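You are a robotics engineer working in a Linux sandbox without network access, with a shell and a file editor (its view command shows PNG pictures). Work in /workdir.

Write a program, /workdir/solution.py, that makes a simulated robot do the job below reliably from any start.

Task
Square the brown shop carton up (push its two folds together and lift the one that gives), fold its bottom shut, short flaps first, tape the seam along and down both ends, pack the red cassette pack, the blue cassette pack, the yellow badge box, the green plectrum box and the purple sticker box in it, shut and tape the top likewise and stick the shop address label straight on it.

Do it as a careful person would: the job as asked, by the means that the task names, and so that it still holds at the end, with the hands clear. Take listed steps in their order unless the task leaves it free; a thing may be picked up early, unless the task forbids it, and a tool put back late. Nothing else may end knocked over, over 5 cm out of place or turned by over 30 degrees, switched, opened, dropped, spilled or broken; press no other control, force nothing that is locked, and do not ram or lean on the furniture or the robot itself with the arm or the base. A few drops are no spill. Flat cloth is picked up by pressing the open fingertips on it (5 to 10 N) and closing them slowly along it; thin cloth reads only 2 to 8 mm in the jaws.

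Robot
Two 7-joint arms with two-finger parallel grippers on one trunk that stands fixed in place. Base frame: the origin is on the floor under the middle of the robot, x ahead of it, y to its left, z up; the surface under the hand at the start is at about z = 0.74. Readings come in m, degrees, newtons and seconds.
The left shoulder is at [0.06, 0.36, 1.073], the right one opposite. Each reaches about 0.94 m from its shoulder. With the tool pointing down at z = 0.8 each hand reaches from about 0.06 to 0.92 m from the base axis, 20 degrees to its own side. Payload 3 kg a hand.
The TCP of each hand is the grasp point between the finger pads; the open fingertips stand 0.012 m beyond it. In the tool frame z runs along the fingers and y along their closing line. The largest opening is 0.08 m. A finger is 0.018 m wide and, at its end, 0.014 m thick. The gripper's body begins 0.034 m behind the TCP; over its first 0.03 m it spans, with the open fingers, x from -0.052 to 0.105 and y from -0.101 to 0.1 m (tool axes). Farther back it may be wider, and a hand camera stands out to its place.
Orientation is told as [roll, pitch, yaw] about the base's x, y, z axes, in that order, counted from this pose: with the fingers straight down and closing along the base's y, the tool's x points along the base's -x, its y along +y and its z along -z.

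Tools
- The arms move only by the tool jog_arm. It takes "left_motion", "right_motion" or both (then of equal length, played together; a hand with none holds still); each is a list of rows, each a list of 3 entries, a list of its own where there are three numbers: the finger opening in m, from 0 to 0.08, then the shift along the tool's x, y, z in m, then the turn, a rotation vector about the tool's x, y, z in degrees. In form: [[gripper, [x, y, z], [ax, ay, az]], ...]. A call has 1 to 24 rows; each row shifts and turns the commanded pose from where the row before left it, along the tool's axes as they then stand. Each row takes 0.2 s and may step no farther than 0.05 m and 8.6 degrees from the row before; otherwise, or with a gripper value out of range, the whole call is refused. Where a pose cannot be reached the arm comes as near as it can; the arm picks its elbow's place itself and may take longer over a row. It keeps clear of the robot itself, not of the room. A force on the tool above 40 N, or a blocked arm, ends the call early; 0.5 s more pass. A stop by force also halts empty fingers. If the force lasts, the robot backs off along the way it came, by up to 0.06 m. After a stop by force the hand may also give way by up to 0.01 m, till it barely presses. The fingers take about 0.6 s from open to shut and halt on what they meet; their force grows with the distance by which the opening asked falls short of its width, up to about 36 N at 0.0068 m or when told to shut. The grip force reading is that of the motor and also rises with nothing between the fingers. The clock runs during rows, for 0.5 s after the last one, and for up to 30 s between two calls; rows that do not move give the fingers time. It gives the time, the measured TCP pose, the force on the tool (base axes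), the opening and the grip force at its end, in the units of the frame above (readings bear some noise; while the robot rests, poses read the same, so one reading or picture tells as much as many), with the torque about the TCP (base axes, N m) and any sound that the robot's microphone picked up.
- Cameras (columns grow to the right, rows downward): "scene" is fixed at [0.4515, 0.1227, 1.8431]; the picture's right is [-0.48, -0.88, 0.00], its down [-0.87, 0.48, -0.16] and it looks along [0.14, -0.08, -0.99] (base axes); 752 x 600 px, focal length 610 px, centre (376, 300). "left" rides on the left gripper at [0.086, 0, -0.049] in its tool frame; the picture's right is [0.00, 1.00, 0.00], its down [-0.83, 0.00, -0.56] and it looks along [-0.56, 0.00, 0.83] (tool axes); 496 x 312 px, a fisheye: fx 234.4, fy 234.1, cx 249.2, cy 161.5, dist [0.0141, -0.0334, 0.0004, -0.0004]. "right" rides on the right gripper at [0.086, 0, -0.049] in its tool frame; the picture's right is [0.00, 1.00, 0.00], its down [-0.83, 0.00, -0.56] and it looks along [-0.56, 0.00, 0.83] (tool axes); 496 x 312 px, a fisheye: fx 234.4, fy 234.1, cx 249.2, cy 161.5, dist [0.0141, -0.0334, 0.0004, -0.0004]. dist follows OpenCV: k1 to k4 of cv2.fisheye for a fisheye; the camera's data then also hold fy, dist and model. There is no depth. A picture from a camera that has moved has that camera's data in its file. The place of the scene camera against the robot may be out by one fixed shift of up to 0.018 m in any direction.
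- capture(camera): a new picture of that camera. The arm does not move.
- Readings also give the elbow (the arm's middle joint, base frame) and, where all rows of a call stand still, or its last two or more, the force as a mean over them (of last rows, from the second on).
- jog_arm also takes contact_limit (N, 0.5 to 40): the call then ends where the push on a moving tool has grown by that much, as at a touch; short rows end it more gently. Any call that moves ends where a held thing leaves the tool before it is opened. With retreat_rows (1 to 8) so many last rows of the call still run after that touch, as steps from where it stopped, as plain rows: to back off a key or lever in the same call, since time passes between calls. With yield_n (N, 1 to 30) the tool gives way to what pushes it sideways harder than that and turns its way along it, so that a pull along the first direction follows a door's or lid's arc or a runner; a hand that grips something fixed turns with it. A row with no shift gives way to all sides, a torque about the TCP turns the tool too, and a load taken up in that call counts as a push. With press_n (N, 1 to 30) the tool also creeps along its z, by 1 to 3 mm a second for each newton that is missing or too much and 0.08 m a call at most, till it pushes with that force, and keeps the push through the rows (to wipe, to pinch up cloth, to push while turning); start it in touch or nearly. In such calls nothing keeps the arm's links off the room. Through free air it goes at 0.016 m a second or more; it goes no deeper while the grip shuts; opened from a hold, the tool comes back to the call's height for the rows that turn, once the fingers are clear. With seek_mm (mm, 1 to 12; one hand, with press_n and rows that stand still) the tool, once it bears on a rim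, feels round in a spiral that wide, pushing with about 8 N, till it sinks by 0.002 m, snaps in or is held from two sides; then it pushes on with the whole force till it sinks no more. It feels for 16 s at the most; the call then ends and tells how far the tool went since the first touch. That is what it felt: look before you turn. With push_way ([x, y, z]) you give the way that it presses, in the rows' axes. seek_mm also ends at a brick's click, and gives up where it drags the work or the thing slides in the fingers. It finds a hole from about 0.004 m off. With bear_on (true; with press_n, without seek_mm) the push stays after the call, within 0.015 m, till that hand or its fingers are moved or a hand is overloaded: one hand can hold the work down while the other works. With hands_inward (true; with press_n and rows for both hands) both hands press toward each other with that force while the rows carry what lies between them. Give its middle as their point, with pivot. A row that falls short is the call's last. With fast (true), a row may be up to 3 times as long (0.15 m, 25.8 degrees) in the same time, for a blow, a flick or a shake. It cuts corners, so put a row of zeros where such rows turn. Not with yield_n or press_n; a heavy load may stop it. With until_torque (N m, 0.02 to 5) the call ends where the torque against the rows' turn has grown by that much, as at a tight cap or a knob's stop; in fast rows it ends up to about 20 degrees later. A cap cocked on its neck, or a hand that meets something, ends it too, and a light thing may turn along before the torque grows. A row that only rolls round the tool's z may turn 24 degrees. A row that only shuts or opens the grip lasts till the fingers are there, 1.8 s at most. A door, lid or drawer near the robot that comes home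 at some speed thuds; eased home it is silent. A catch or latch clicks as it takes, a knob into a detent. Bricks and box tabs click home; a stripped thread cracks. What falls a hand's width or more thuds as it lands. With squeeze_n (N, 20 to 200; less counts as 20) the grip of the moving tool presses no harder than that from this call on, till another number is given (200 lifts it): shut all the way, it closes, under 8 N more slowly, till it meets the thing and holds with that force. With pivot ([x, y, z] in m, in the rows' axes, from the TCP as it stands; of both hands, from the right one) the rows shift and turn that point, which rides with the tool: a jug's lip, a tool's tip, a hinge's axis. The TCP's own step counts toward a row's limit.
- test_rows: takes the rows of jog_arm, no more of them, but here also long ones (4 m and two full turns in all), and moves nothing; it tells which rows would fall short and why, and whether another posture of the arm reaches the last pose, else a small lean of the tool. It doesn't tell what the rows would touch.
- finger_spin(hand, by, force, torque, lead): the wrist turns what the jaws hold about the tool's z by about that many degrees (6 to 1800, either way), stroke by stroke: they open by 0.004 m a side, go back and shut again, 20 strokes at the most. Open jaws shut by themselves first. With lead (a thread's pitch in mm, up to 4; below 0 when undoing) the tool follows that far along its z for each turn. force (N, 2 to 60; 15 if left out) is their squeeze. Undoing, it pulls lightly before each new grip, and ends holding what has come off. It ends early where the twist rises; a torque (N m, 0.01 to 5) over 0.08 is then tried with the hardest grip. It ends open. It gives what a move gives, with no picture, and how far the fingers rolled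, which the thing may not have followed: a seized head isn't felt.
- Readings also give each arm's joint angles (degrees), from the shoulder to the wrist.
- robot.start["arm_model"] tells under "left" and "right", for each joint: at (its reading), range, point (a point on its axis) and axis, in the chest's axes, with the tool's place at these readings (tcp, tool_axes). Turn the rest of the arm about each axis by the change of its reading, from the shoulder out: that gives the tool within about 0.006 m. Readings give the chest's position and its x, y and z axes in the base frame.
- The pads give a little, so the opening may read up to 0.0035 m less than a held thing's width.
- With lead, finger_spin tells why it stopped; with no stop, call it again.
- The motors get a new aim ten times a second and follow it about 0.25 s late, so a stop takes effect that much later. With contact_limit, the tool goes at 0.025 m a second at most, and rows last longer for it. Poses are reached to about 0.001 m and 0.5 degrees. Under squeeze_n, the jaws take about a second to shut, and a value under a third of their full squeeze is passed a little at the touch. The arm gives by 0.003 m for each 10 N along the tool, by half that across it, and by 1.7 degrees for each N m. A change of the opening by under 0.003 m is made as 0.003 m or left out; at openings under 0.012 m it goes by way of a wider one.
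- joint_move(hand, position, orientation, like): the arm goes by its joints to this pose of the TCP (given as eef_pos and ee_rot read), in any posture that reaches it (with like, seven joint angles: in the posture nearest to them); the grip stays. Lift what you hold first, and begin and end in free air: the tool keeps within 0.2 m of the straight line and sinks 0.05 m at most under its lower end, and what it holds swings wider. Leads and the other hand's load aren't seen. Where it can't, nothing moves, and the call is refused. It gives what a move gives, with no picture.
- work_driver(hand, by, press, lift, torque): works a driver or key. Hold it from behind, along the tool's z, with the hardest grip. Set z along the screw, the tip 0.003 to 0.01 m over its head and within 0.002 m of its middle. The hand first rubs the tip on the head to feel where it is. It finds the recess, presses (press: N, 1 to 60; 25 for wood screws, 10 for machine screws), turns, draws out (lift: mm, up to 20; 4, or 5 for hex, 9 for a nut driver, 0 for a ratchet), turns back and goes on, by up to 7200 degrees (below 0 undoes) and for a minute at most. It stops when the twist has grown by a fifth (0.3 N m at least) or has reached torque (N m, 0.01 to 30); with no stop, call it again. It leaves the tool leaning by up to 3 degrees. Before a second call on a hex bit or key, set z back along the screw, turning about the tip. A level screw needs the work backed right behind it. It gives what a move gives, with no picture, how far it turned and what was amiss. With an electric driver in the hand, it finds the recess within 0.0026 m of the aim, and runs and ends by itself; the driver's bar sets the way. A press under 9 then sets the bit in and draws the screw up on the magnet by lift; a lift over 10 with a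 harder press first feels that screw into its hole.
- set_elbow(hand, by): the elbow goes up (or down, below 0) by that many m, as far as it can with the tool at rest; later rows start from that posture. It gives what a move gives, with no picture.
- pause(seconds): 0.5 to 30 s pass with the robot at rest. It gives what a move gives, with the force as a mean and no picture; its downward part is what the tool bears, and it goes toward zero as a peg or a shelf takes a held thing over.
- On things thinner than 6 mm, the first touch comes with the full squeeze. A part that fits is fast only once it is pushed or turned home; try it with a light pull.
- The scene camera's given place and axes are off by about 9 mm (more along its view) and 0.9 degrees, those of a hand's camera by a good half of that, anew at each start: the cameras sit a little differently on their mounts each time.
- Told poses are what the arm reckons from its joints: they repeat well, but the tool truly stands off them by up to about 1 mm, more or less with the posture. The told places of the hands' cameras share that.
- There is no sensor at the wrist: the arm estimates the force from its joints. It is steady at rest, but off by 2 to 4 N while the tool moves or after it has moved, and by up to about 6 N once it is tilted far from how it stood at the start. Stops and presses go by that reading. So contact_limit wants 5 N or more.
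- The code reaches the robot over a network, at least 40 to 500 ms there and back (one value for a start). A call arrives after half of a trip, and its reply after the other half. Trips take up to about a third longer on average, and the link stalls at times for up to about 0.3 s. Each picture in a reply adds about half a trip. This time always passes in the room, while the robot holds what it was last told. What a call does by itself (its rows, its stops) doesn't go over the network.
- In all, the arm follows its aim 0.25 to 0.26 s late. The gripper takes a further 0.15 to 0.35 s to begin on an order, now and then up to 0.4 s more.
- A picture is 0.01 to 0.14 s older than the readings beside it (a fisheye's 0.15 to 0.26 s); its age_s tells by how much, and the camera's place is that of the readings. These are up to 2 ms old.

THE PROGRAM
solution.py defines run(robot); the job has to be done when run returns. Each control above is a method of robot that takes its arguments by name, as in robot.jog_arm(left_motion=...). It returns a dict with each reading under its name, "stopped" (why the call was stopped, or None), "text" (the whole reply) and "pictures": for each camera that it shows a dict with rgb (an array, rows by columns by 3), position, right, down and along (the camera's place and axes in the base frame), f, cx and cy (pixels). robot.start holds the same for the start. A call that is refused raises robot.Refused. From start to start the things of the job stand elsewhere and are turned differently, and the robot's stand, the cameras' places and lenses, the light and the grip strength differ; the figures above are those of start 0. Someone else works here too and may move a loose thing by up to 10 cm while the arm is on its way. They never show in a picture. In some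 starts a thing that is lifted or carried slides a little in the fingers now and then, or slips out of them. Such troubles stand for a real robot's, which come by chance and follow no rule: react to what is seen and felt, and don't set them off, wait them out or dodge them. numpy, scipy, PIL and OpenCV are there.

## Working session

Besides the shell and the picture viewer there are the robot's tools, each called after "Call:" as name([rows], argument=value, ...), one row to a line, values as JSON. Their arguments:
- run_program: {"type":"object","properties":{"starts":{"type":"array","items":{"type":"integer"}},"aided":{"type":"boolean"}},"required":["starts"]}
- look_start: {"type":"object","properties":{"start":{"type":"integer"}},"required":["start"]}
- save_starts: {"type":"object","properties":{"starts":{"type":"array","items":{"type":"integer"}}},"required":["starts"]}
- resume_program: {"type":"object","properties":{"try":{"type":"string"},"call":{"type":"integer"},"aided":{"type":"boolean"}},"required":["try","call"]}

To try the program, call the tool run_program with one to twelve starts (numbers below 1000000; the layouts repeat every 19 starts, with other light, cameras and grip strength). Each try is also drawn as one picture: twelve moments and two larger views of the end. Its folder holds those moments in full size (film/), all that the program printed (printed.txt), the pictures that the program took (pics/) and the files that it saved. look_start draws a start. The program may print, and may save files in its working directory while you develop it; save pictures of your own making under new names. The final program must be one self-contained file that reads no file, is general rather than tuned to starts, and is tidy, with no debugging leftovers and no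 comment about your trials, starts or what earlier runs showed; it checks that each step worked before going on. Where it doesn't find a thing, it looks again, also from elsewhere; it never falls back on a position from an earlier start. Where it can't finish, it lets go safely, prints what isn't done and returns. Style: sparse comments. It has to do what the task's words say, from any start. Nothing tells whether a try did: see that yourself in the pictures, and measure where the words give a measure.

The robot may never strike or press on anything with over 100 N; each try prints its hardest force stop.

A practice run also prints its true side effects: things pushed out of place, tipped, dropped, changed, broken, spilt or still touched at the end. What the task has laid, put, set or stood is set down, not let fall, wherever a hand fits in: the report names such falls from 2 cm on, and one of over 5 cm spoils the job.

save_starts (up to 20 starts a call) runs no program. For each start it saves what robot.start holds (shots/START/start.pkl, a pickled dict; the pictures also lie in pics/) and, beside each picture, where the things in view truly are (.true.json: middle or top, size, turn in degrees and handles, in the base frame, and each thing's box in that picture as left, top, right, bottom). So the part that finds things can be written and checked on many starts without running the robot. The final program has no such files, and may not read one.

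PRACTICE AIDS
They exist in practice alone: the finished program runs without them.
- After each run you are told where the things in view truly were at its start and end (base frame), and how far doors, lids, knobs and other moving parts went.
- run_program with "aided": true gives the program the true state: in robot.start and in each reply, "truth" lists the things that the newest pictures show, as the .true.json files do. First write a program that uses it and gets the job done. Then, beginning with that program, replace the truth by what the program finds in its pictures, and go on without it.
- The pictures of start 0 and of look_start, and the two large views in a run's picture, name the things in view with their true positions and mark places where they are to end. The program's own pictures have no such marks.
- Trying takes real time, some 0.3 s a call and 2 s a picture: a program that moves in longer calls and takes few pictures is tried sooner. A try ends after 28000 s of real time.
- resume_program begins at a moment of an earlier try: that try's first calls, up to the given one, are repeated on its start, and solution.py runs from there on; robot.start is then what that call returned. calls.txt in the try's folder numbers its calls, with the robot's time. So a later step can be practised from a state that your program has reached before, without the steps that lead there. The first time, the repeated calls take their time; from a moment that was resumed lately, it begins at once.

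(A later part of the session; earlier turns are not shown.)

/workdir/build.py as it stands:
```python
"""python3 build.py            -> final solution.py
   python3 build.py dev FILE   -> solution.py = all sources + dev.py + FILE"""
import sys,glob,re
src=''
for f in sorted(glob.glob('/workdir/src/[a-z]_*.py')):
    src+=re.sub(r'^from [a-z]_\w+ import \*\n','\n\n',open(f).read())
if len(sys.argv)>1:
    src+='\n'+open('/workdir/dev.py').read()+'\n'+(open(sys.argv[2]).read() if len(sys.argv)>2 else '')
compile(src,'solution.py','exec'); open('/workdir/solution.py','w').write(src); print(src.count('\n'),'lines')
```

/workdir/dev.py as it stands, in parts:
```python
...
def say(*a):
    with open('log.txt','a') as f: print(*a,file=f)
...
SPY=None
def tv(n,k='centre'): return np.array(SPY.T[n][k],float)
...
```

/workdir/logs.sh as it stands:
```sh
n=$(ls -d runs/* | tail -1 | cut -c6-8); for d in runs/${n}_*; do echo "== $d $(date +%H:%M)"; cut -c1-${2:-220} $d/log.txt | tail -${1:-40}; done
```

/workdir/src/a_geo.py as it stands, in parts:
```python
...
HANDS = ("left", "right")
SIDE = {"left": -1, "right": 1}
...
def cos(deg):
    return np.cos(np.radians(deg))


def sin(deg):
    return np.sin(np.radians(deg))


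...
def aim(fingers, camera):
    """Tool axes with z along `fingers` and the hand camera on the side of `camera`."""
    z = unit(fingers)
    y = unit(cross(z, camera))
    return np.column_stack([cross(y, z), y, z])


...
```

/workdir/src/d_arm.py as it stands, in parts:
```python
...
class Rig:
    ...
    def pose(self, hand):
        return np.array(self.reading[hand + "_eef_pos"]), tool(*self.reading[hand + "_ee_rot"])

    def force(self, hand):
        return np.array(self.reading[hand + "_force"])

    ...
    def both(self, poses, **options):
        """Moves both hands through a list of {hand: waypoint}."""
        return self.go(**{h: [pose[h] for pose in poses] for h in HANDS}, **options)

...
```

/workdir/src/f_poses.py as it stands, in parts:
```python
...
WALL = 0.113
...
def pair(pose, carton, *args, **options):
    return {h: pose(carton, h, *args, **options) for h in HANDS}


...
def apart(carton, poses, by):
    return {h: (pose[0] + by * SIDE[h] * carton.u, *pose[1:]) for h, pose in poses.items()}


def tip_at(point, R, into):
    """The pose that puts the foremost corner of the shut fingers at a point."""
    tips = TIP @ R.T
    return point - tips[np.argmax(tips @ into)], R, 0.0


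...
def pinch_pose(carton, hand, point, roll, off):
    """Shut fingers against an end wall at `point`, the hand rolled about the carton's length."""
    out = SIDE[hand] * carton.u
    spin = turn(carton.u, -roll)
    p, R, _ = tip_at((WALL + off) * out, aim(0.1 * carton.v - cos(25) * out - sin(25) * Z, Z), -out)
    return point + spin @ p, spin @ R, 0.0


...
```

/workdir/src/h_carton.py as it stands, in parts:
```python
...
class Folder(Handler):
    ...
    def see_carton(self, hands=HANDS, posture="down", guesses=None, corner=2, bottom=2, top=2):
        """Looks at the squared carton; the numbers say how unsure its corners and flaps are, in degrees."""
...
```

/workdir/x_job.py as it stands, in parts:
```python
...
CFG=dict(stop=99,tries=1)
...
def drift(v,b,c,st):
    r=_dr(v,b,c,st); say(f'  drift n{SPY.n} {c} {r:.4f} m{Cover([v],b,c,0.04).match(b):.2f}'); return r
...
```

Call:
run_program(starts=[0,1,2,3], aided=true)

```text
start 0: the program ran to its end; ended at 264 s after 151 calls; force stops 0; side effects: none; picture: runs/101_start0/film.png
truly, at the start (base frame, m): brown shop carton middle [0.499, -0.032, 0.742], turned -88.0 degrees; red cassette pack middle [0.398, 0.144, 0.775], turned -45.0 degrees; brown shop carton inside top [0.457, -0.034, 0.823], turned -88.0 degrees; blue cassette pack middle [0.475, 0.343, 0.775], turned -153.0 degrees; yellow badge box middle [0.514, 0.213, 0.757], turned 144.0 degrees; green plectrum box middle [0.733, 0.286, 0.753], turned -67.0 degrees; purple sticker box middle [0.772, 0.025, 0.755], turned -160.0 degrees; shop address label middle [0.761, 0.152, 0.815], turned -95.0 degrees; brown shop carton back top flap middle [0.594, -0.188, 0.751], turned to 0.0 degrees (shut 90.0, open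 0.0); brown shop carton back wall middle [0.506, -0.192, 0.751], turned to 178.0 degrees (shut 90.0, open 0.0); brown shop carton front top flap middle [0.588, -0.029, 0.742], turned to 0.0 degrees (shut 90.0, open 0.0); brown shop carton left top flap middle [0.583, 0.001, 0.748], turned to 0.0 degrees (shut 90.0, open 0.0); brown shop carton left wall middle [0.498, -0.002, 0.748], turned to 2.0 degrees (shut 90.0, open 0.0); brown shop carton back bottom flap middle [0.417, -0.196, 0.751], turned to 0.0 degrees (shut 90.0, open 0.0); brown shop carton front bottom flap middle [0.41, -0.036, 0.742], turned to 0.0 degrees (shut 90.0, open 0.0); brown shop carton left bottom flap middle [0.413, -0.006, 0.748], turned to 0.0 degrees (shut 90.0, open 0.0)
truly, at the end (base frame, m): brown shop carton middle [0.499, -0.032, 0.742], turned -88.0 degrees; red cassette pack middle [0.63, 0.247, 0.775], turned -90.0 degrees; brown shop carton inside top [0.457, -0.034, 0.823], turned -88.0 degrees; blue cassette pack middle [0.428, 0.47, 0.775], turned 180.0 degrees; yellow badge box middle [0.589, 0.39, 0.757], turned 180.0 degrees; green plectrum box middle [0.733, 0.286, 0.753], turned -67.0 degrees; purple sticker box middle [0.772, 0.025, 0.755], turned -160.0 degrees; shop address label middle [0.761, 0.152, 0.815], turned -95.0 degrees; label feeder middle [0.787, 0.15, 0.777], turned -95.0 degrees; brown shop carton left top flap middle [0.583, 0.001, 0.748], turned to 0.0 degrees (shut 90.0, open 0.0); brown shop carton front top flap middle [0.588, -0.029, 0.742], turned to 0.0 degrees (shut 90.0, open 0.0); brown shop carton left wall middle [0.498, -0.002, 0.748], turned to 2.0 degrees (shut 90.0, open 0.0); brown shop carton back top flap middle [0.594, -0.188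, 0.751], turned to 0.0 degrees (shut 90.0, open 0.0); brown shop carton right top flap middle [0.592, -0.219, 0.745], turned to -0.0 degrees (shut 90.0, open 0.0); carton leaflet middle [0.9, -0.308, 0.873], turned -108.0 degrees; brown shop carton back wall middle [0.506, -0.192, 0.751], turned to 178.0 degrees (shut 90.0, open 0.0)
truly, parts that move: brown shop carton back top flap turns from 90 (shut) to 0 (open) degrees: 0 at the start, 0 to 0 on the way, 0 at the end; brown shop carton back wall turns from 90 (shut) to 0 (open) degrees: 178 at the start, 178 to 178 on the way, 178 at the end; brown shop carton front top flap turns from 90 (shut) to 0 (open) degrees: 0 at the start, 0 to 0 on the way, 0 at the end; brown shop carton left top flap turns from 90 (shut) to 0 (open) degrees: 0 at the start, 0 to 0 on the way, 0 at the end; brown shop carton left wall turns from 90 (shut) to 0 (open) degrees: 2 at the start, 2 to 2 on the way, 2 at the end; brown shop carton back bottom flap turns from 90 (shut) to 0 (open) degrees: 0 at the start, 0 to 0 on the way, 0 at the end; brown shop carton front bottom flap turns from 90 (shut) to 0 (open) degrees: 0 at the start, 0 to 0 on the way, 0 at the end; brown shop carton left bottom flap turns from 90 (shut) to 0 (open) degrees: 0 at the start, 0 to 0 on the way, 0 at the end

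start 1: the program ran to its end; ended at 769 s after 411 calls; force stops 0; side effects: none; picture: runs/101_start1/film.png
truly, at the start (base frame, m): brown shop carton middle [0.45, -0.009, 0.742], turned -59.0 degrees; red cassette pack middle [0.579, 0.213, 0.775], turned -7.0 degrees; brown shop carton inside top [0.414, -0.031, 0.823], turned -59.0 degrees; blue cassette pack middle [0.419, 0.218, 0.775], turned 87.0 degrees; yellow badge box middle [0.735, -0.008, 0.757], turned -152.0 degrees; green plectrum box middle [0.434, 0.377, 0.753], turned 168.0 degrees; purple sticker box middle [0.787, -0.199, 0.755], turned -92.0 degrees; shop address label middle [0.738, 0.177, 0.815], turned -106.0 degrees; brown shop carton right wall middle [0.548, -0.172, 0.745], turned to 2.0 degrees (shut 90.0, open 0.0); brown shop carton back wall middle [0.533, -0.146, 0.751], turned to 178.0 degrees (shut 90.0, open 0.0); brown shop carton right bottom flap middle [0.475, -0.216, 0.745], turned to -0.0 degrees (shut 90.0, open 0.0); brown shop carton right top flap middle [0.621, -0.128, 0.745], turned to -0.0 degrees (shut 90.0, open 0.0); brown shop carton back bottom flap middle [0.456, -0.192, 0.751], turned to 0.0 degrees (shut 90.0, open 0.0); brown shop carton back top flap middle [0.609, -0.1, 0.751], turned to 0.0 degrees (shut 90.0, open 0.0); red tape gun middle [0.641, -0.46, 0.769], turned 3.0 degrees; brown shop carton front bottom flap middle [0.374, -0.055, 0.742], turned to 0.0 degrees (shut 90.0, open 0.0)
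truly, at the end (base frame, m): brown shop carton middle [0.426, -0.059, 0.869], turned -101.0 degrees; red cassette pack middle [0.588, 0.349, 0.775], turned 0.0 degrees; brown shop carton inside top [0.506, -0.074, 0.911], turned -101.0 degrees; blue cassette pack middle [0.547, 0.449, 0.775], turned 0.0 degrees; yellow badge box middle [0.735, -0.008, 0.757], turned -152.0 degrees; green plectrum box middle [0.434, 0.377, 0.753], turned 168.0 degrees; purple sticker box middle [0.787, -0.199, 0.755], turned -92.0 degrees; shop address label middle [0.738, 0.177, 0.815], turned -106.0 degrees; brown shop carton right bottom flap middle [0.487, -0.17, 0.954], turned to 0.0 degrees (shut 90.0, open 0.0); brown shop carton left bottom flap middle [0.528, 0.05, 0.954], turned to 0.1 degrees (shut 90.0, open 0.0); brown shop carton right wall middle [0.487, -0.17, 0.869], turned to 100.5 degrees (shut 90.0, open 0.0); brown shop carton left wall middle [0.528, 0.05, 0.869], turned to 100.5 degrees (shut 90.0, open 0.0); brown shop carton front bottom flap middle [0.426, -0.059, 0.958], turned to 0.8 degrees (shut 90.0, open 0.0); brown shop carton back bottom flap middle [0.589, -0.06, 0.958], turned to 0.3 degrees (shut 90.0, open 0.0); brown shop carton right top flap middle [0.487, -0.17, 0.784], turned to -0.3 degrees (shut 90.0, open 0.0); brown shop carton left top flap middle [0.528, 0.049, 0.784], turned to 1.3 degrees (shut 90.0, open 0.0)
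truly, parts that move: brown shop carton right wall turns from 90 (shut) to 0 (open) degrees: 2 at the start, 2 to 135 on the way, 100.5 at the end; brown shop carton back wall turns from 90 (shut) to 0 (open) degrees: 178 at the start, 45 to 178 on the way, 79.5 at the end; brown shop carton right bottom flap turns from 90 (shut) to 0 (open) degrees: -0 at the start, -0.1 to -0 on the way, 0 at the end; brown shop carton right top flap turns from 90 (shut) to 0 (open) degrees: -0 at the start, -0.3 to -0 on the way, -0.3 at the end; brown shop carton back bottom flap turns from 90 (shut) to 0 (open) degrees: 0 at the start, 0 to 0.4 on the way, 0.3 at the end; brown shop carton back top flap turns from 90 (shut) to 0 (open) degrees: 0 at the start, 0 to 0.9 on the way, 0.8 at the end; brown shop carton front bottom flap turns from 90 (shut) to 0 (open) degrees: 0 at the start, 0 to 0.8 on the way, 0.8 at the end; brown shop carton left top flap turns from 90 (shut) to 0 (open) degrees: 0 at the start, -0.4 to 2 on the way, 1.3 at the end

start 2: the program ran to its end; ended at 885 s after 442 calls; force stops 0; side effects: none; picture: runs/101_start2/film.png
truly, at the start (base frame, m): red cassette pack middle [0.571, 0.247, 0.775], turned 91.0 degrees; brown shop carton inside top [0.581, 0.037, 0.823], turned -115.0 degrees; blue cassette pack middle [0.515, 0.424, 0.775], turned 138.0 degrees; yellow badge box middle [0.667, 0.305, 0.757], turned -167.0 degrees; green plectrum box middle [0.711, 0.411, 0.753], turned -137.0 degrees; purple sticker box middle [0.816, -0.082, 0.755], turned -161.0 degrees; shop address label middle [0.798, 0.208, 0.815], turned -127.0 degrees; brown shop carton back top flap middle [0.633, -0.163, 0.751], turned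 to 0.0 degrees (shut 90.0, open 0.0); brown shop carton right top flap middle [0.617, -0.189, 0.745], turned to -0.0 degrees (shut 90.0, open 0.0); brown shop carton back wall middle [0.552, -0.126, 0.751], turned to 178.0 degrees (shut 90.0, open 0.0); brown shop carton right wall middle [0.54, -0.153, 0.745], turned to 2.0 degrees (shut 90.0, open 0.0); brown shop carton front top flap middle [0.7, -0.017, 0.742], turned to 0.0 degrees (shut 90.0, open 0.0); brown shop carton left top flap middle [0.709, 0.012, 0.748], turned to 0.0 degrees (shut 90.0, open 0.0); brown shop carton left wall middle [0.632, 0.047, 0.748], turned to 2.0 degrees (shut 90.0, open 0.0); brown shop carton back bottom flap middle [0.471, -0.089, 0.751], turned to 0.0 degrees (shut 90.0, open 0.0); brown shop carton left bottom flap middle [0.554, 0.082, 0.748], turned to 0.0 degrees (shut 90.0, open 0.0)
truly, at the end (base frame, m): brown shop carton middle [0.471, -0.062, 0.869], turned -100.0 degrees; red cassette pack middle [0.628, 0.51, 0.775], turned 1.0 degrees; brown shop carton inside top [0.552, -0.076, 0.911], turned -100.0 degrees; blue cassette pack middle [0.515, 0.424, 0.775], turned 138.0 degrees; yellow badge box middle [0.667, 0.305, 0.757], turned -167.0 degrees; green plectrum box middle [0.711, 0.411, 0.753], turned -137.0 degrees; purple sticker box middle [0.816, -0.082, 0.755], turned -161.0 degrees; shop address label middle [0.798, 0.208, 0.815], turned -127.0 degrees; brown shop carton right bottom flap middle [0.534, -0.172, 0.954], turned to 0.5 degrees (shut 90.0, open 0.0); brown shop carton left bottom flap middle [0.573, 0.048, 0.954], turned to -0.0 degrees (shut 90.0, open 0.0); brown shop carton right wall middle [0.534, -0.172, 0.869], turned to 100.0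 degrees (shut 90.0, open 0.0); brown shop carton left wall middle [0.573, 0.048, 0.869], turned to 100.0 degrees (shut 90.0, open 0.0); brown shop carton front bottom flap middle [0.472, -0.062, 0.958], turned to 0.2 degrees (shut 90.0, open 0.0); brown shop carton back bottom flap middle [0.635, -0.063, 0.958], turned to 0.1 degrees (shut 90.0, open 0.0); brown shop carton right top flap middle [0.534, -0.172, 0.784], turned to 0.0 degrees (shut 90.0, open 0.0); brown shop carton left top flap middle [0.573, 0.049, 0.784], turned to -1.2 degrees (shut 90.0, open 0.0)
truly, parts that move: brown shop carton back top flap turns from 90 (shut) to 0 (open) degrees: 0 at the start, 0 to 0.5 on the way, 0.5 at the end; brown shop carton right top flap turns from 90 (shut) to 0 (open) degrees: -0 at the start, -0 to -0 on the way, 0 at the end; brown shop carton back wall turns from 90 (shut) to 0 (open) degrees: 178 at the start, 45 to 178 on the way, 80 at the end; brown shop carton right wall turns from 90 (shut) to 0 (open) degrees: 2 at the start, 2 to 135 on the way, 100 at the end; brown shop carton front top flap turns from 90 (shut) to 0 (open) degrees: 0 at the start, 0 to 5.9 on the way, 1.2 at the end; brown shop carton left top flap turns from 90 (shut) to 0 (open) degrees: 0 at the start, -1.3 to 0 on the way, -1.2 at the end; brown shop carton left wall turns from 90 (shut) to 0 (open) degrees: 2 at the start, 2 to 135 on the way, 100 at the end; brown shop carton back bottom flap turns from 90 (shut) to 0 (open) degrees: 0 at the start, 0 to 0.1 on the way, 0.1 at the end

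start 3: the program ran to its end; ended at 450 s after 218 calls; force stops 0; side effects: shop carton left bottom is still touched; shop carton back bottom is still touched; picture: runs/101_start3/film.png
truly, at the start (base frame, m): brown shop carton middle [0.506, -0.06, 0.742], turned -70.0 degrees; red cassette pack middle [0.429, 0.153, 0.775], turned 2.0 degrees; brown shop carton inside top [0.466, -0.075, 0.823], turned -70.0 degrees; blue cassette pack middle [0.472, 0.356, 0.775], turned 29.0 degrees; yellow badge box middle [0.666, 0.009, 0.757], turned -42.0 degrees; green plectrum box middle [0.659, 0.325, 0.753], turned -68.0 degrees; purple sticker box middle [0.756, -0.229, 0.755], turned -75.0 degrees; shop address label middle [0.615, 0.201, 0.815], turned -120.0 degrees; label feeder middle [0.638, 0.188, 0.777], turned -120.0 degrees; brown shop carton back bottom flap middle [0.477, -0.241, 0.751], turned to 0.0 degrees (shut 90.0, open 0.0); brown shop carton back wall middle [0.56, -0.21, 0.751], turned to 178.0 degrees (shut 90.0, open 0.0); brown shop carton right bottom flap middle [0.491, -0.268, 0.745], turned to -0.0 degrees (shut 90.0, open 0.0); brown shop carton right wall middle [0.571, -0.239, 0.745], turned to 2.0 degrees (shut 90.0, open 0.0); brown shop carton back top flap middle [0.644, -0.18, 0.751], turned to 0.0 degrees (shut 90.0, open 0.0); brown shop carton right top flap middle [0.65, -0.21, 0.745], turned to -0.0 degrees (shut 90.0, open 0.0); brown shop carton front bottom flap middle [0.422, -0.091, 0.742], turned to 0.0 degrees (shut 90.0, open 0.0)
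truly, at the end (base frame, m): brown shop carton middle [0.325, -0.129, 0.747], turned -85.0 degrees; red cassette pack middle [0.41, 0.471, 0.775], turned 0.0 degrees; brown shop carton inside top [0.241, -0.134, 0.783], turned -85.0 degrees; blue cassette pack middle [0.472, 0.356, 0.775], turned 29.0 degrees; yellow badge box middle [0.666, 0.009, 0.757], turned -42.0 degrees; purple sticker box middle [0.756, -0.229, 0.755], turned -75.0 degrees; shop address label middle [0.615, 0.201, 0.815], turned -120.0 degrees; brown shop carton right top flap middle [0.354, -0.26, 0.868], turned to 0.6 degrees (shut 90.0, open 0.0); brown shop carton back top flap middle [0.302, -0.177, 0.925], turned to 0.2 degrees (shut 90.0, open 0.0); brown shop carton left top flap middle [0.335, -0.037, 0.854], turned to -0.6 degrees (shut 90.0, open 0.0); brown shop carton right wall middle [0.289, -0.269, 0.815], turned to 68.8 degrees (shut 90.0, open 0.0); brown shop carton back wall middle [0.233, -0.187, 0.869], turned to 111.2 degrees (shut 90.0, open 0.0); brown shop carton front top flap middle [0.393, -0.12, 0.803], turned to 0.9 degrees (shut 90.0, open 0.0); brown shop carton left wall middle [0.27, -0.047, 0.801], turned to 68.8 degrees (shut 90.0, open 0.0); label feeder middle [0.638, 0.188, 0.777], turned -120.0 degrees; red tape gun middle [0.623, -0.468, 0.769], turned 6.0 degrees
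truly, parts that move: brown shop carton back bottom flap turns from 90 (shut) to 0 (open) degrees: 0 at the start, 0 to 0.2 on the way, 0.2 at the end; brown shop carton back wall turns from 90 (shut) to 0 (open) degrees: 178 at the start, 45 to 178 on the way, 111.2 at the end; brown shop carton right bottom flap turns from 90 (shut) to 0 (open) degrees: -0 at the start, -0 to -0 on the way, -0 at the end; brown shop carton right wall turns from 90 (shut) to 0 (open) degrees: 2 at the start, 2 to 135 on the way, 68.8 at the end; brown shop carton back top flap turns from 90 (shut) to 0 (open) degrees: 0 at the start, 0 to 0.2 on the way, 0.2 at the end; brown shop carton right top flap turns from 90 (shut) to 0 (open) degrees: -0 at the start, -0 to 0.6 on the way, 0.6 at the end; brown shop carton front bottom flap turns from 90 (shut) to 0 (open) degrees: 0 at the start, 0 to 0.2 on the way, 0.2 at the end; brown shop carton left top flap turns from 90 (shut) to 0 (open) degrees: 0 at the start, -1.4 to 1.5 on the way, -0.6 at the end
```

```bash
cd /workdir; for d in runs/101_*; do echo == $d; grep -v "^  fit\|refind\|drift\|^   \.\|  flip\[-" $d/log.txt | cut -c1-170; done
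```

```text
== runs/101_start0
[0] find the things n0 t0 cpu0
  find_gun n9 red:-2,2,-0
[1] make room for the carton n10 t15 cpu3
  plan n10 [  0.44   0.   -90.  ] slide 0.143 edge 0.324 wall 0.69
  pick['red'] n23 left 180 0 0 0.29 w0.0510
   STOP 31 stopped in row 5 (left hand): the force on the tool changed by as much as was asked; the commanded pose now lies on the 
  pick['blue'] n44 left 180 0 0 0.29 w0.0510
  pick['yellow'] n59 left 0 0 0 0.29 w0.0448
  !! n109 Setback('the fingers do not get around the purple sticker box') <lambda>:2073>drag:1588>clear_room:1571>park:1449>g:2184>pick:1390
  plan n111 [  0.44   0.   -90.  ] slide 0.143 edge 0.324 wall 0.69
  !! n151 Setback('the fingers do not get around the purple sticker box') <lambda>:2073>drag:1588>clear_room:1571>park:1449>g:2184>pick:1390
== runs/101_start1
[0] find the things n0 t0 cpu0
  find_gun n9 red:1,0,-0?
[1] make room for the carton n10 t13 cpu3
  plan n10 [  0.485  -0.06  -90.   ] slide 0.143 edge 0.324 wall 0.65
  pick['red'] n22 left 0 0 0 0.29 w0.0510
  pick['blue'] n38 left 180 0 0 0.29 w0.0510
   STOP 44 stopped in row 5 (left hand): the force on the tool changed by as much as was asked; the commanded pose now lies on the 
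[2] square the carton up n68 t116 cpu7
  feel_table n80 {'left': 0.0006, 'right': 0.0002}
  bend_corners[87] n91 
  open_up n91 
  bend_corners[np.float64(85.93290551862547)] n112 
[3] turn it bottom up n120 t227 cpu9
  flip[1] n141 
  flip[1] n151 
  flip[1] n161 
  flip[1] n171 
  flip[1] n181 
  flip[1] n191 
  bend_corners[np.float64(76.46388417441275)] n214 
  flip[1] n244 
  flip[1] n254 
  true_up n266 
  flip[0] n276 
  flip[0] n286 
  !! n286 Setback('the carton keeps slipping from the fingers') <lambda>:2075>turn_to:1743
  flip[0] n301 
  flip[0] n311 
  flip[0] n321 
  flip[0] n331 
  flip[0] n341 
  flip[0] n351 
  flip[0] n361 
  flip[0] n371 
  flip[0] n381 
  flip[0] n391 
  flip[0] n401 
  flip[0] n411 
  !! n411 Setback('the carton keeps slipping from the fingers') <lambda>:2075>turn_to:1743
== runs/101_start2
[0] find the things n0 t0 cpu0
  find_gun n9 red:-1,-2,1?
[1] make room for the carton n10 t15 cpu3
  plan n10 [  0.53  -0.06 -90.  ] slide 0.143 edge 0.422 wall 0.73
  pick['red'] n24 left 180 0 0 0.29 w0.0512
   STOP 30 stopped in row 5 (left hand): the force on the tool changed by as much as was asked; the commanded pose now lies on the 
[2] square the carton up n53 t98 cpu7
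  feel_table n66 {'left': 0.0008, 'right': -0.0001}
  bend_corners[87] n77 
  open_up n77 
[3] turn it bottom up n87 t173 cpu9
  flip[1] n109 
  bend_corners[np.float64(73.29669843007306)] n132 
  flip[1] n161 
  bend_corners[np.float64(75.7379515007057)] n184 
  flip[1] n213 
  bend_corners[np.float64(77.95039143870142)] n236 
  flip[1] n265 
  flip[1] n275 
  true_up n287 
  flip[0] n297 
  flip[0] n307 
  flip[0] n317 
  !! n317 Setback('the carton keeps slipping from the fingers') <lambda>:2075>turn_to:1743
  flip[0] n332 
  flip[0] n342 
  flip[0] n352 
  flip[0] n362 
  flip[0] n372 
  flip[0] n382 
  flip[0] n392 
  flip[0] n402 
  flip[0] n412 
  flip[0] n422 
  flip[0] n432 
  flip[0] n442 
  !! n442 Setback('the carton keeps slipping from the fingers') <lambda>:2075>turn_to:1743
== runs/101_start3
[0] find the things n0 t0 cpu0
  find_gun n9 red:-0,0,1?
[1] make room for the carton n16 t26 cpu3
  plan n16 [  0.44  -0.12 -90.  ] slide 0.143 edge 0.316 wall 0.68
  pick['red'] n25 left 180 0 0 0.29 w0.0510
[2] square the carton up n52 t96 cpu7
  feel_table n65 {'left': 0.0001, 'right': -0.0}
  bend_corners[87] n76 
  open_up n76 
[3] turn it bottom up n87 t178 cpu9
  flip[1] n109 
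  bend_corners[np.float64(77.993192814191)] n132 
  flip[1] n161 
  bend_corners[np.float64(75.39926542399199)] n184 
  !! n213 Setback('the carton does not look as it should') <lambda>:2075>turn_to:1735>g:2184>flip:1722>see_carton:1620>_fit2:2174>fit_carton:1049
  !! n218 Setback('the carton does not look as it should') <lambda>:2075>turn_to:1727>see_carton:1620>_fit2:2174>fit_carton:1049
```

```bash
cd /workdir; for k in 1 2 3; do echo == $k; sed -n '/^\[2\]/,$p' runs/101_start$k/log.txt | grep -v "refind\|drift\|^   \." | sed -e 's/ | err/ e/' -e 's/ b .*//' -e 's/\(w[0-9]*\) [-0-9 ]* e/\1 e/' | cut -c1-100 | head -42; done; grep "purple" runs/101_start0/log.txt | head -8 | cut -c1-150
```

```text
== 1
[2] square the carton up n68 t116 cpu7
  fit n73 m0.99 r1 0.459 0.000 -88.7 w2 e -0,-0,1,0.0 2
  feel_table n80 {'left': 0.0006, 'right': 0.0002}
  bend_corners[87] n91 
  open_up n91 
  fit n101 m0.99 r1 0.459 -0.071 -89.0 w86 e -1,-0,1,0.0 86
  bend_corners[np.float64(85.93290551862547)] n112 
  fit n119 m0.99 r1 0.459 -0.067 -89.1 w88 e -1,-0,1,0.2 88
[3] turn it bottom up n120 t227 cpu9
  fit n131 m0.99 r1 0.459 -0.066 -89.0 w88 e -0,-0,1,0.0 88
  fit n141 m0.99 r1 0.471 -0.062 -88.5 w91 e -0,-1,1,0.3 91
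  flip[1] n141 
  fit n151 m0.99 r1 0.477 -0.061 -89.1 w90 e -0,-0,1,0.1 90
  flip[1] n151 
  fit n161 m0.99 r1 0.480 -0.061 -88.4 w91 e -0,-1,1,-0.1 91
  flip[1] n161 
  fit n171 m0.98 r1 0.481 -0.062 -88.3 w90 e -0,-1,1,0.1 90
  flip[1] n171 
  fit n181 m0.99 r1 0.483 -0.061 -87.8 w90 e -0,-1,1,-0.1 90
  flip[1] n181 
  fit n191 m0.98 r1 0.414 -0.074 -74.5 w76 e -1,-1,1,0.0 76
  flip[1] n191 
  fit n203 m0.98 r1 0.413 -0.075 -74.6 w76 e -1,0,1,0.2 76
  bend_corners[np.float64(76.46388417441275)] n214 
  fit n221 m0.99 r1 0.409 -0.056 -74.8 w89 e -1,0,1,0.3 89
  fit n233 m0.99 r1 0.409 -0.055 -74.6 w89 e -0,-0,1,0.1 89
  fit n244 m0.98 r1 0.431 -0.058 -86.7 w85 e -1,-0,1,0.1 85
  flip[1] n244 
  fit n254 m0.90 r2 0.485 -0.060 -72.8 w72 e -0,-1,1,-0.3 72
  flip[1] n254 
  fit n266 m0.95 r2 0.483 -0.063 -63.6 w96 e 0,-1,1,0.1 95
  true_up n266 
  fit n276 m0.89 r2 0.505 -0.058 -98.7 w100 e -0,-1,1,0.2 100
  flip[0] n276 
  fit n286 m0.90 r2 0.508 -0.060 -100.9 w101 e -1,-1,1,0.3 100
  flip[0] n286 
  !! n286 Setback('the carton keeps slipping from the fingers') <lambda>:2075>turn_to:1743
  fit n291 m0.90 r2 0.508 -0.060 -100.6 w101 e -0,-1,1,0.1 100
  fit n301 m0.92 r2 0.508 -0.060 -100.6 w101 e -1,-1,1,0.3 100
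  flip[0] n301 
  fit n311 m0.89 r2 0.507 -0.059 -100.4 w100 e -0,-1,1,0.4 100
  flip[0] n311 
== 2
[2] square the carton up n53 t98 cpu7
  fit n58 m0.99 r1 0.502 0.003 -90.2 w2 e -1,1,1,0.2 2
  feel_table n66 {'left': 0.0008, 'right': -0.0001}
  bend_corners[87] n77 
  open_up n77 
  fit n86 m0.98 r1 0.503 -0.068 -90.4 w86 e -2,1,1,0.7 86
[3] turn it bottom up n87 t173 cpu9
  fit n99 m0.98 r1 0.502 -0.065 -90.1 w86 e 2,1,1,0.4 86
  fit n109 m0.98 r1 0.523 -0.041 -74.9 w73 e 2,0,1,0.4 73
  flip[1] n109 
  fit n121 m0.98 r1 0.524 -0.045 -75.1 w73 e -2,1,1,0.7 73
  bend_corners[np.float64(73.29669843007306)] n132 
  fit n139 m0.98 r1 0.520 -0.026 -75.2 w88 e -2,1,1,0.5 88
  fit n151 m0.99 r1 0.519 -0.023 -74.8 w88 e 1,1,1,0.0 88
  fit n161 m0.99 r1 0.532 -0.042 -81.7 w76 e 1,1,1,0.4 76
  flip[1] n161 
  fit n173 m0.98 r1 0.532 -0.045 -82.1 w76 e -2,1,1,0.8 76
  bend_corners[np.float64(75.7379515007057)] n184 
  fit n191 m0.98 r1 0.532 -0.027 -81.8 w88 e -1,1,1,0.5 88
  fit n203 m0.98 r1 0.532 -0.025 -81.3 w88 e 2,1,1,0.1 88
  fit n213 m0.98 r1 0.534 -0.044 -84.5 w78 e 2,1,1,0.1 78
  flip[1] n213 
  fit n225 m0.98 r1 0.534 -0.047 -84.9 w78 e -1,1,1,0.5 78
  bend_corners[np.float64(77.95039143870142)] n236 
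  fit n243 m0.98 r1 0.534 -0.032 -84.8 w88 e -2,0,1,0.5 88
  fit n255 m0.98 r1 0.533 -0.029 -84.3 w88 e 2,1,1,-0.0 88
  fit n265 m0.98 r1 0.540 -0.044 -83.5 w78 e 1,1,1,0.1 78
  flip[1] n265 
  fit n275 m0.86 r2 0.537 -0.062 -84.2 w70 e 1,1,1,-0.1 70
  flip[1] n275 
  fit n287 m0.89 r2 0.536 -0.063 -75.4 w96 e 2,0,1,0.2 96
  true_up n287 
  fit n297 m0.86 r2 0.549 -0.058 -99.2 w101 e -0,1,1,0.7 101
  flip[0] n297 
  fit n307 m0.86 r2 0.553 -0.057 -99.9 w100 e -0,1,1,0.6 100
  flip[0] n307 
  fit n317 m0.86 r2 0.552 -0.057 -100.1 w100 e 0,1,1,0.6 100
  flip[0] n317 
  !! n317 Setback('the carton keeps slipping from the fingers') <lambda>:2075>turn_to:1743
  fit n322 m0.86 r2 0.552 -0.057 -99.7 w100 e -0,1,1,0.2 100
  fit n332 m0.87 r2 0.552 -0.062 -100.9 w100 e 0,1,1,0.5 100
  flip[0] n332 
== 3
[2] square the carton up n52 t96 cpu7
  fit n58 m1.00 r1 0.416 -0.059 -90.1 w2 e 0,1,1,0.1 2
  feel_table n65 {'left': 0.0001, 'right': -0.0}
  bend_corners[87] n76 
  open_up n76 
  fit n86 m0.98 r1 0.417 -0.126 -90.1 w87 e -0,1,1,0.1 86
[3] turn it bottom up n87 t178 cpu9
  fit n99 m0.98 r1 0.416 -0.125 -89.8 w87 e 1,2,1,-0.2 86
  fit n109 m0.98 r1 0.437 -0.106 -79.5 w78 e 2,2,1,0.3 78
  flip[1] n109 
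  fit n121 m0.97 r1 0.438 -0.108 -79.7 w78 e 0,1,1,0.5 78
  bend_corners[np.float64(77.993192814191)] n132 
  fit n139 m0.97 r1 0.436 -0.091 -79.4 w88 e 1,1,1,0.2 88
  fit n151 m0.98 r1 0.435 -0.090 -79.1 w88 e 2,1,1,-0.1 88
  fit n161 m0.98 r1 0.415 -0.110 -71.7 w75 e 2,1,1,-0.1 75
  flip[1] n161 
  fit n173 m0.98 r1 0.415 -0.112 -72.0 w75 e 0,0,1,0.2 75
  bend_corners[np.float64(75.39926542399199)] n184 
  fit n191 m0.98 r1 0.410 -0.093 -71.9 w89 e 0,1,1,0.1 89
  fit n202 m0.98 r1 0.409 -0.091 -71.5 w89 e 2,1,1,-0.3 89
  fit FAILED n213 true [ 0.325 -0.129  0.747] yaw -85.0 w 69
  !! n213 Setback('the carton does not look as it should') <lambda>:2075>turn_to:1735>g:2184>flip:17
  fit FAILED n218 true [ 0.325 -0.129  0.747] yaw -85.0 w 69
  !! n218 Setback('the carton does not look as it should') <lambda>:2075>turn_to:1727>see_carton:162
  refind['purple'] n72 purple:0,0,-1 [ 0.772  0.025 19.463]
  drift n75 purple inf m0.30
  refind['purple'] n77 purple:0,-0,-0 [ 0.772  0.025 19.604]
  refind['purple'] n80 purple:0,-0,-0 [ 0.772  0.025 19.524]
  drift n83 purple inf m0.28
  refind['purple'] n85 purple:0,0,-0 [ 0.772  0.025 19.515]
  refind['purple'] n88 purple:0,0,-1 [ 0.772  0.025 19.323]
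  drift n91 purple inf m0.28
```

```bash
cd /workdir
cat > cfg.py <<'EOF'
def cst():
    S=SPY.seen; o=''
    for s in('left','right'):
        if s+' wall' in S:
            o+=f" {s[0]}{(tv(s+' wall')*1e3).round().astype(int)} w{SPY.T[s+' wall']['now']:.0f}"
            for fl,sg in(('top',1),('bottom',-1)):
                if f'{s} {fl} flap' in S: d=sg*(tv(f'{s} {fl} flap')-tv(s+' wall')); o+=f" a{np.degrees(np.arctan2(d[0],d[2]))%360:.0f}"; break
            break
    return o
def probe(j):
    rig=j.rig; j.see_carton(posture='inward')
    def show(tag): say(tag,*[f"{h[0].upper()} x{rig.pose(h)[0][0]*1e3:.0f} z{rig.pose(h)[0][2]*1e3:.0f} F{rig.force(h).round(0)}" for h in HANDS],cst())
    for name,seq in(('lift',[(-22,0.005),(-22,0.012),(-22,0.02),(-22,0.04),(-12,0.045),(-2,0.05),(8,0.055),(18,0.06),(-22,0.04),(-22,0.001)]),
                    ('lift2',[(10,0.005),(10,0.012),(10,0.02),(10,0.04),(20,0.045),(30,0.05),(40,0.055),(50,0.06),(10,0.04),(10,0.001)])):
        c=j.carton; say('variant',name); r0=seq[0][0]
        def at(roll,up,off=-0.003): return pair(pinch_pose,c,None,roll,off) if 0 else {h:pinch_pose(c,h,c.centre+up*Z,roll,off) for h in HANDS}
        rig.both([at(r0,0.08,0.05),at(r0,0,0.03)],deg=7); show('free')
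        rig.both([at(r0,0)],step=0.004,dwell=2); show('sq')
        for s in seq: rig.both([at(*s)],step=0.008,deg=5,dwell=1); show(s)
        rig.both([apart(c,rig.told,0.035)],step=0.008)
        rig.both([pair(look_pose,c,'inward')],step=0.03,deg=6)
        j.see_carton(posture='inward',corner=6)
CFG.update(stop=3,tries=1,hook={3:probe})
EOF
python3 build.py dev x_job.py
```

```text
2236 lines
```

Call:
resume_program(try="101_start1", call=120, aided=true)

```text
start 1: the program ran to its end; ended at 304 s after 49 calls; force stops 0; side effects: none; picture: runs/102_start1/film.png
truly, at the start (base frame, m): brown shop carton middle [0.45, -0.009, 0.742], turned -59.0 degrees; red cassette pack middle [0.579, 0.213, 0.775], turned -7.0 degrees; brown shop carton inside top [0.414, -0.031, 0.823], turned -59.0 degrees; blue cassette pack middle [0.419, 0.218, 0.775], turned 87.0 degrees; yellow badge box middle [0.735, -0.008, 0.757], turned -152.0 degrees; green plectrum box middle [0.434, 0.377, 0.753], turned 168.0 degrees; purple sticker box middle [0.787, -0.199, 0.755], turned -92.0 degrees; shop address label middle [0.738, 0.177, 0.815], turned -106.0 degrees; brown shop carton right wall middle [0.548, -0.172, 0.745], turned to 2.0 degrees (shut 90.0, open 0.0); brown shop carton back wall middle [0.533, -0.146, 0.751], turned to 178.0 degrees (shut 90.0, open 0.0); brown shop carton right bottom flap middle [0.475, -0.216, 0.745], turned to -0.0 degrees (shut 90.0, open 0.0); brown shop carton right top flap middle [0.621, -0.128, 0.745], turned to -0.0 degrees (shut 90.0, open 0.0); brown shop carton back bottom flap middle [0.456, -0.192, 0.751], turned to 0.0 degrees (shut 90.0, open 0.0); brown shop carton back top flap middle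 [0.609, -0.1, 0.751], turned to 0.0 degrees (shut 90.0, open 0.0); red tape gun middle [0.641, -0.46, 0.769], turned 3.0 degrees; brown shop carton front bottom flap middle [0.374, -0.055, 0.742], turned to 0.0 degrees (shut 90.0, open 0.0)
truly, at the end (base frame, m): brown shop carton middle [0.46, -0.062, 0.742], turned -89.0 degrees; red cassette pack middle [0.588, 0.349, 0.775], turned 0.0 degrees; blue cassette pack middle [0.547, 0.449, 0.775], turned 0.0 degrees; yellow badge box middle [0.735, -0.008, 0.757], turned -152.0 degrees; green plectrum box middle [0.434, 0.377, 0.753], turned 168.0 degrees; purple sticker box middle [0.787, -0.199, 0.755], turned -92.0 degrees; shop address label middle [0.738, 0.177, 0.815], turned -106.0 degrees; brown shop carton left wall middle [0.457, 0.045, 0.824], turned to 86.6 degrees (shut 90.0, open 0.0); brown shop carton right wall middle [0.463, -0.178, 0.823], turned to 86.6 degrees (shut 90.0, open 0.0); brown shop carton left top flap middle [0.542, 0.047, 0.824], turned to 0.0 degrees (shut 90.0, open 0.0); brown shop carton right top flap middle [0.547, -0.176, 0.823], turned to 0.0 degrees (shut 90.0, open 0.0); brown shop carton left bottom flap middle [0.372, 0.043, 0.824], turned to 0.0 degrees (shut 90.0, open 0.0); brown shop carton right bottom flap middle [0.378, -0.18, 0.823], turned to 0.0 degrees (shut 90.0, open 0.0); brown shop carton back wall middle [0.46, -0.071, 0.905], turned to 93.4 degrees (shut 90.0, open 0.0); brown shop carton back top flap middle [0.549, -0.069, 0.905], turned to 0.0 degrees (shut 90.0, open 0.0); brown shop carton back bottom flap middle [0.371, -0.073, 0.905], turned to 0.0 degrees (shut 90.0, open 0.0)
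truly, parts that move: brown shop carton right wall turns from 90 (shut) to 0 (open) degrees: 2 at the start, 2 to 135 on the way, 86.6 at the end; brown shop carton back wall turns from 90 (shut) to 0 (open) degrees: 178 at the start, 45 to 178 on the way, 93.4 at the end; brown shop carton right bottom flap turns from 90 (shut) to 0 (open) degrees: -0 at the start, -0 to -0 on the way, 0 at the end; brown shop carton right top flap turns from 90 (shut) to 0 (open) degrees: -0 at the start, -0 to -0 on the way, 0 at the end; brown shop carton back bottom flap turns from 90 (shut) to 0 (open) degrees: 0 at the start, 0 to 0 on the way, 0 at the end; brown shop carton back top flap turns from 90 (shut) to 0 (open) degrees: 0 at the start, 0 to 0 on the way, 0 at the end; brown shop carton front bottom flap turns from 90 (shut) to 0 (open) degrees: 0 at the start, 0 to 0.1 on the way, 0.1 at the end; brown shop carton left top flap turns from 90 (shut) to 0 (open) degrees: 0 at the start, 0 to 0 on the way, 0 at the end
```

```bash
cd /workdir; ./logs.sh 50 150
```

```text
== runs/102_start1 14:09
[3] turn it bottom up n120 t227 cpu0
  fit n131 m0.99 r1 0.459 -0.066 -89.0 w88 0 -1 -1 -1 0 0 -1 0 | err -0,-0,1,0.0 88 b 0 0 0 0? t 0 0 0 0?
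variant lift
free L x467 z824 F[2. 0. 1.] R x473 z824 F[-4.  0.  5.]  l[457  46 824] w88 a90
sq L x468 z823 F[2. 8. 1.] R x472 z823 F[-4. -6.  3.]  l[456  45 824] w88 a90
(-22, 0.005) L x468 z828 F[2. 8. 0.] R x472 z828 F[-3. -6.  3.]  l[456  45 824] w88 a90
(-22, 0.012) L x468 z835 F[ 0.  7. -0.] R x473 z836 F[-2. -6.  4.]  l[456  45 824] w88 a90
(-22, 0.02) L x468 z843 F[ 1.  7. -0.] R x473 z844 F[-2. -6.  3.]  l[456  46 824] w88 a90
(-22, 0.04) L x468 z864 F[ 1.  8. -0.] R x473 z863 F[-2. -5.  2.]  l[456  46 824] w89 a90
(-12, 0.045) L x468 z866 F[ 3.  8. -0.] R x473 z867 F[-3. -7.  3.]  l[456  46 824] w89 a90
(-2, 0.05) L x468 z870 F[ 2.  9. -0.] R x472 z870 F[-3. -7.  3.]  l[456  46 824] w89 a90
(8, 0.055) L x468 z873 F[ 2.  8. -1.] R x472 z873 F[-3. -6.  2.]  l[456  46 824] w89 a90
(18, 0.06) L x467 z876 F[ 2.  9. -0.] R x472 z876 F[-3. -7.  2.]  l[456  46 824] w89 a90
(-22, 0.04) L x468 z863 F[2. 7. 1.] R x473 z863 F[-2. -6.  4.]  l[456  46 824] w88 a90
(-22, 0.001) L x468 z824 F[2. 8. 1.] R x473 z825 F[-3. -7.  4.]  l[456  45 824] w88 a90
  fit n150 m0.99 r1 0.460 -0.067 -88.8 w88 0 0 -1 -1 0 0 -1 0 | err -0,-0,1,0.0 88 b 0 0 0 0? t 0 0 0 0?
variant lift2
free L x466 z818 F[2. 1. 1.] R x473 z818 F[-4. -0.  4.]  l[457  45 824] w88 a90
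sq L x467 z818 F[2. 8. 1.] R x472 z818 F[-3. -8.  2.]  l[457  45 824] w88 a90
(10, 0.005) L x467 z823 F[2. 7. 0.] R x473 z822 F[-2. -7.  2.]  l[457  45 824] w87 a90
(10, 0.012) L x467 z830 F[ 2.  8. -1.] R x472 z829 F[-3. -7.  2.]  l[457  46 824] w87 a90
(10, 0.02) L x467 z838 F[ 3.  7. -0.] R x472 z837 F[-2. -6.  1.]  l[457  46 824] w88 a90
(10, 0.04) L x467 z857 F[2. 8. 0.] R x473 z858 F[-4. -7.  2.]  l[457  47 824] w88 a90
(20, 0.045) L x466 z861 F[2. 9. 1.] R x472 z861 F[-3. -7.  1.]  l[457  46 824] w88 a90
(30, 0.05) L x465 z865 F[ 2.  8. -0.] R x471 z865 F[-3. -6.  2.]  l[457  47 824] w88 a90
(40, 0.055) L x464 z869 F[2. 7. 0.] R x469 z869 F[-4. -7.  1.]  l[457  47 824] w88 a90
(50, 0.06) L x462 z872 F[3. 8. 0.] R x468 z873 F[-3. -7.  1.]  l[457  47 824] w88 a90
(10, 0.04) L x467 z858 F[2. 8. 2.] R x472 z858 F[-3. -7.  4.]  l[457  47 824] w88 a90
(10, 0.001) L x467 z819 F[2. 8. 1.] R x473 z819 F[-3. -7.  3.]  l[457  45 824] w87 a90
  fit n169 m0.99 r1 0.460 -0.067 -88.6 w87 0 0 -1 -1 0 0 -1 1 | err -0,-0,1,0.2 87 b 0 0 0 0? t 0 0 0 0?
end n169 t303
```

```bash
cd /workdir; python3 - <<'EOF'
s=open('cfg.py').read(); i=s.index('def probe')
open('cfg.py','w').write(s[:i]+'''def probe(j):
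    rig=j.rig; j.see_carton(posture='inward'); c=j.carton
    def Z_(): return ' '.join(f"{tv(s+' wall')[2]*1e3:.0f}" for s in('left','right') if s+' wall' in SPY.seen)
    def Fz(): return np.array([rig.force(h)[2] for h in HANDS])
    def pose(h,up,off,skew,dip,w):
        out=SIDE[h]*c.u; p,R,_=tip_at(c.centre+up*Z+(WALL+off)*out,aim(skew*c.v-cos(dip)*out-sin(dip)*Z,Z),-out); return p,R,w
    first=True
    for skew,dip,off,w in((0,25,-.003,0),(0.04,25,-.003,0),(-0.1,25,-.003,0),(0.1,25,-.003,0),(0.1,25,-.007,0),(0.25,25,-.003,0),(0,25,-.003,.04),(0,10,-.003,0),(0,45,-.003,0),(0.1,45,-.003,0),(0,25,-.003,0)):
        at=lambda up,o=off:{h:pose(h,up,o,skew,dip,w) for h in HANDS}
        rig.both(([at(0.08,0.05)] if first else [])+[at(0,0.02)],deg=7,dwell=2); first=False
        rig.both([at(0)],step=0.004,dwell=2); fy=[rig.force(h)[1] for h in HANDS]; z0=Fz()
        rig.both([at(0.015)],step=0.005,dwell=2); a=Z_()
        rig.both([at(0.0),at(-0.01)],step=0.005,dwell=2); dz=Fz()-z0
        rig.both([at(-0.005),at(-0.005,0.02)],step=0.005)
        say(skew,dip,off,w,'Fy',fy,'lifted to',a,'Fz pushing down',dz.round(1),cst())
CFG.update(stop=3,tries=1,hook={3:probe})
''')
EOF
python3 build.py dev x_job.py
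```

```text
2236 lines
```

Call:
resume_program(try="101_start1", call=120, aided=true)

```text
start 1: the program ran to its end; ended at 357 s after 66 calls; force stops 0; side effects: none; picture: runs/103_start1/film.png
truly, at the start (base frame, m): brown shop carton middle [0.45, -0.009, 0.742], turned -59.0 degrees; red cassette pack middle [0.579, 0.213, 0.775], turned -7.0 degrees; brown shop carton inside top [0.414, -0.031, 0.823], turned -59.0 degrees; blue cassette pack middle [0.419, 0.218, 0.775], turned 87.0 degrees; yellow badge box middle [0.735, -0.008, 0.757], turned -152.0 degrees; green plectrum box middle [0.434, 0.377, 0.753], turned 168.0 degrees; purple sticker box middle [0.787, -0.199, 0.755], turned -92.0 degrees; shop address label middle [0.738, 0.177, 0.815], turned -106.0 degrees; brown shop carton right wall middle [0.548, -0.172, 0.745], turned to 2.0 degrees (shut 90.0, open 0.0); brown shop carton back wall middle [0.533, -0.146, 0.751], turned to 178.0 degrees (shut 90.0, open 0.0); brown shop carton right bottom flap middle [0.475, -0.216, 0.745], turned to -0.0 degrees (shut 90.0, open 0.0); brown shop carton right top flap middle [0.621, -0.128, 0.745], turned to -0.0 degrees (shut 90.0, open 0.0); brown shop carton back bottom flap middle [0.456, -0.192, 0.751], turned to 0.0 degrees (shut 90.0, open 0.0); brown shop carton back top flap middle [0.609, -0.1, 0.751], turned to 0.0 degrees (shut 90.0, open 0.0); red tape gun middle [0.641, -0.46, 0.769], turned 3.0 degrees; brown shop carton front bottom flap middle [0.374, -0.055, 0.742], turned to 0.0 degrees (shut 90.0, open 0.0)
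truly, at the end (base frame, m): brown shop carton middle [0.459, -0.033, 0.742], turned -88.0 degrees; yellow badge box middle [0.735, -0.008, 0.757], turned -152.0 degrees; purple sticker box middle [0.787, -0.199, 0.755], turned -92.0 degrees; shop address label middle [0.738, 0.177, 0.815], turned -106.0 degrees; brown shop carton left wall middle [0.456, 0.046, 0.817], turned to 65.7 degrees (shut 90.0, open 0.0); brown shop carton right wall middle [0.464, -0.177, 0.816], turned to 65.7 degrees (shut 90.0, open 0.0); brown shop carton left bottom flap middle [0.371, 0.043, 0.817], turned to 0.0 degrees (shut 90.0, open 0.0); brown shop carton right top flap middle [0.549, -0.174, 0.816], turned to -0.0 degrees (shut 90.0, open 0.0); brown shop carton right bottom flap middle [0.379, -0.18, 0.816], turned to 1.2 degrees (shut 90.0, open 0.0); brown shop carton left top flap middle [0.541, 0.049, 0.817], turned to 0.0 degrees (shut 90.0, open 0.0); brown shop carton back wall middle [0.461, -0.099, 0.891], turned to 114.3 degrees (shut 90.0, open 0.0); brown shop carton front bottom flap middle [0.37, -0.036, 0.742], turned to 0.0 degrees (shut 90.0, open 0.0); brown shop carton back top flap middle [0.55, -0.095, 0.891], turned to 0.1 degrees (shut 90.0, open 0.0); brown shop carton front top flap middle [0.548, -0.03, 0.742], turned to 0.1 degrees (shut 90.0, open 0.0); brown shop carton back bottom flap middle [0.373, -0.102, 0.892], turned to -1.2 degrees (shut 90.0, open 0.0); red tape gun middle [0.641, -0.46, 0.769], turned 3.0 degrees
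truly, parts that move: brown shop carton right wall turns from 90 (shut) to 0 (open) degrees: 2 at the start, 2 to 88.2 on the way, 65.7 at the end; brown shop carton back wall turns from 90 (shut) to 0 (open) degrees: 178 at the start, 91.8 to 178 on the way, 114.3 at the end; brown shop carton right bottom flap turns from 90 (shut) to 0 (open) degrees: -0 at the start, -0 to 6.4 on the way, 1.2 at the end; brown shop carton right top flap turns from 90 (shut) to 0 (open) degrees: -0 at the start, -0 to -0 on the way, -0 at the end; brown shop carton back bottom flap turns from 90 (shut) to 0 (open) degrees: 0 at the start, -1.2 to 0.1 on the way, -1.2 at the end; brown shop carton back top flap turns from 90 (shut) to 0 (open) degrees: 0 at the start, 0 to 0.1 on the way, 0.1 at the end; brown shop carton front bottom flap turns from 90 (shut) to 0 (open) degrees: 0 at the start, 0 to 0.1 on the way, 0 at the end; brown shop carton left wall turns from 90 (shut) to 0 (open) degrees: 88.2 at the start, 57.2 to 88.2 on the way, 65.7 at the end
```

```bash
cd /workdir; ./logs.sh 50 150
```

```text
== runs/103_start1 14:13
[3] turn it bottom up n120 t227 cpu0
  fit n131 m0.99 r1 0.460 -0.067 -89.0 w88 0 -1 -1 -1 -1 0 -1 0 | err -1,-1,1,0.0 88 b 0 0 0 0? t 0 0 0 0?
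0 25 -0.003 0 Fy [np.float64(10.6), np.float64(-8.4)] lifted to 824 824 Fz pushing down [0.7 0.3]  l[456  45 824] w87 a90
0.04 25 -0.003 0 Fy [np.float64(10.2), np.float64(-8.9)] lifted to 824 826 Fz pushing down [0.8 0.1]  l[457  45 824] w87 a90
-0.1 25 -0.003 0 Fy [np.float64(11.2), np.float64(-6.9)] lifted to 824 824 Fz pushing down [-0.2  1.6]  l[456  43 822] w76 a90
0.1 25 -0.003 0 Fy [np.float64(5.9), np.float64(-3.4)] lifted to 835 850 Fz pushing down [5.2 1.7]  l[457  46 818] w67 a90
0.1 25 -0.007 0 Fy [np.float64(7.2), np.float64(-5.9)] lifted to 832 855 Fz pushing down [16.8  1.2]  l[456  45 818] w68 a90
0.25 25 -0.003 0 Fy [np.float64(11.1), np.float64(-9.0)] lifted to 834 831 Fz pushing down [10.1  6.4]  l[455  44 823] w82 a90
0 25 -0.003 0.04 Fy [np.float64(6.5), np.float64(-4.8)] lifted to 822 856 Fz pushing down [1.8 0.6]  l[455  45 819] w70 a90
0 10 -0.003 0 Fy [np.float64(17.8), np.float64(-15.1)] lifted to 835 834 Fz pushing down [7.8 6.5]  l[455  44 823] w84 a90
0 45 -0.003 0 Fy [np.float64(6.7), np.float64(-4.1)] lifted to 822 853 Fz pushing down [1.3 1.1]  l[454  45 819] w68 a90
0.1 45 -0.003 0 Fy [np.float64(7.7), np.float64(-6.6)] lifted to 827 840 Fz pushing down [10.6  0.2]  l[456  48 816] w63 a90
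0 25 -0.003 0 Fy [np.float64(3.3), np.float64(-1.1)] lifted to 819 845 Fz pushing down [8.1 0.6]  l[456  46 817] w66 a90
end n186 t357
```

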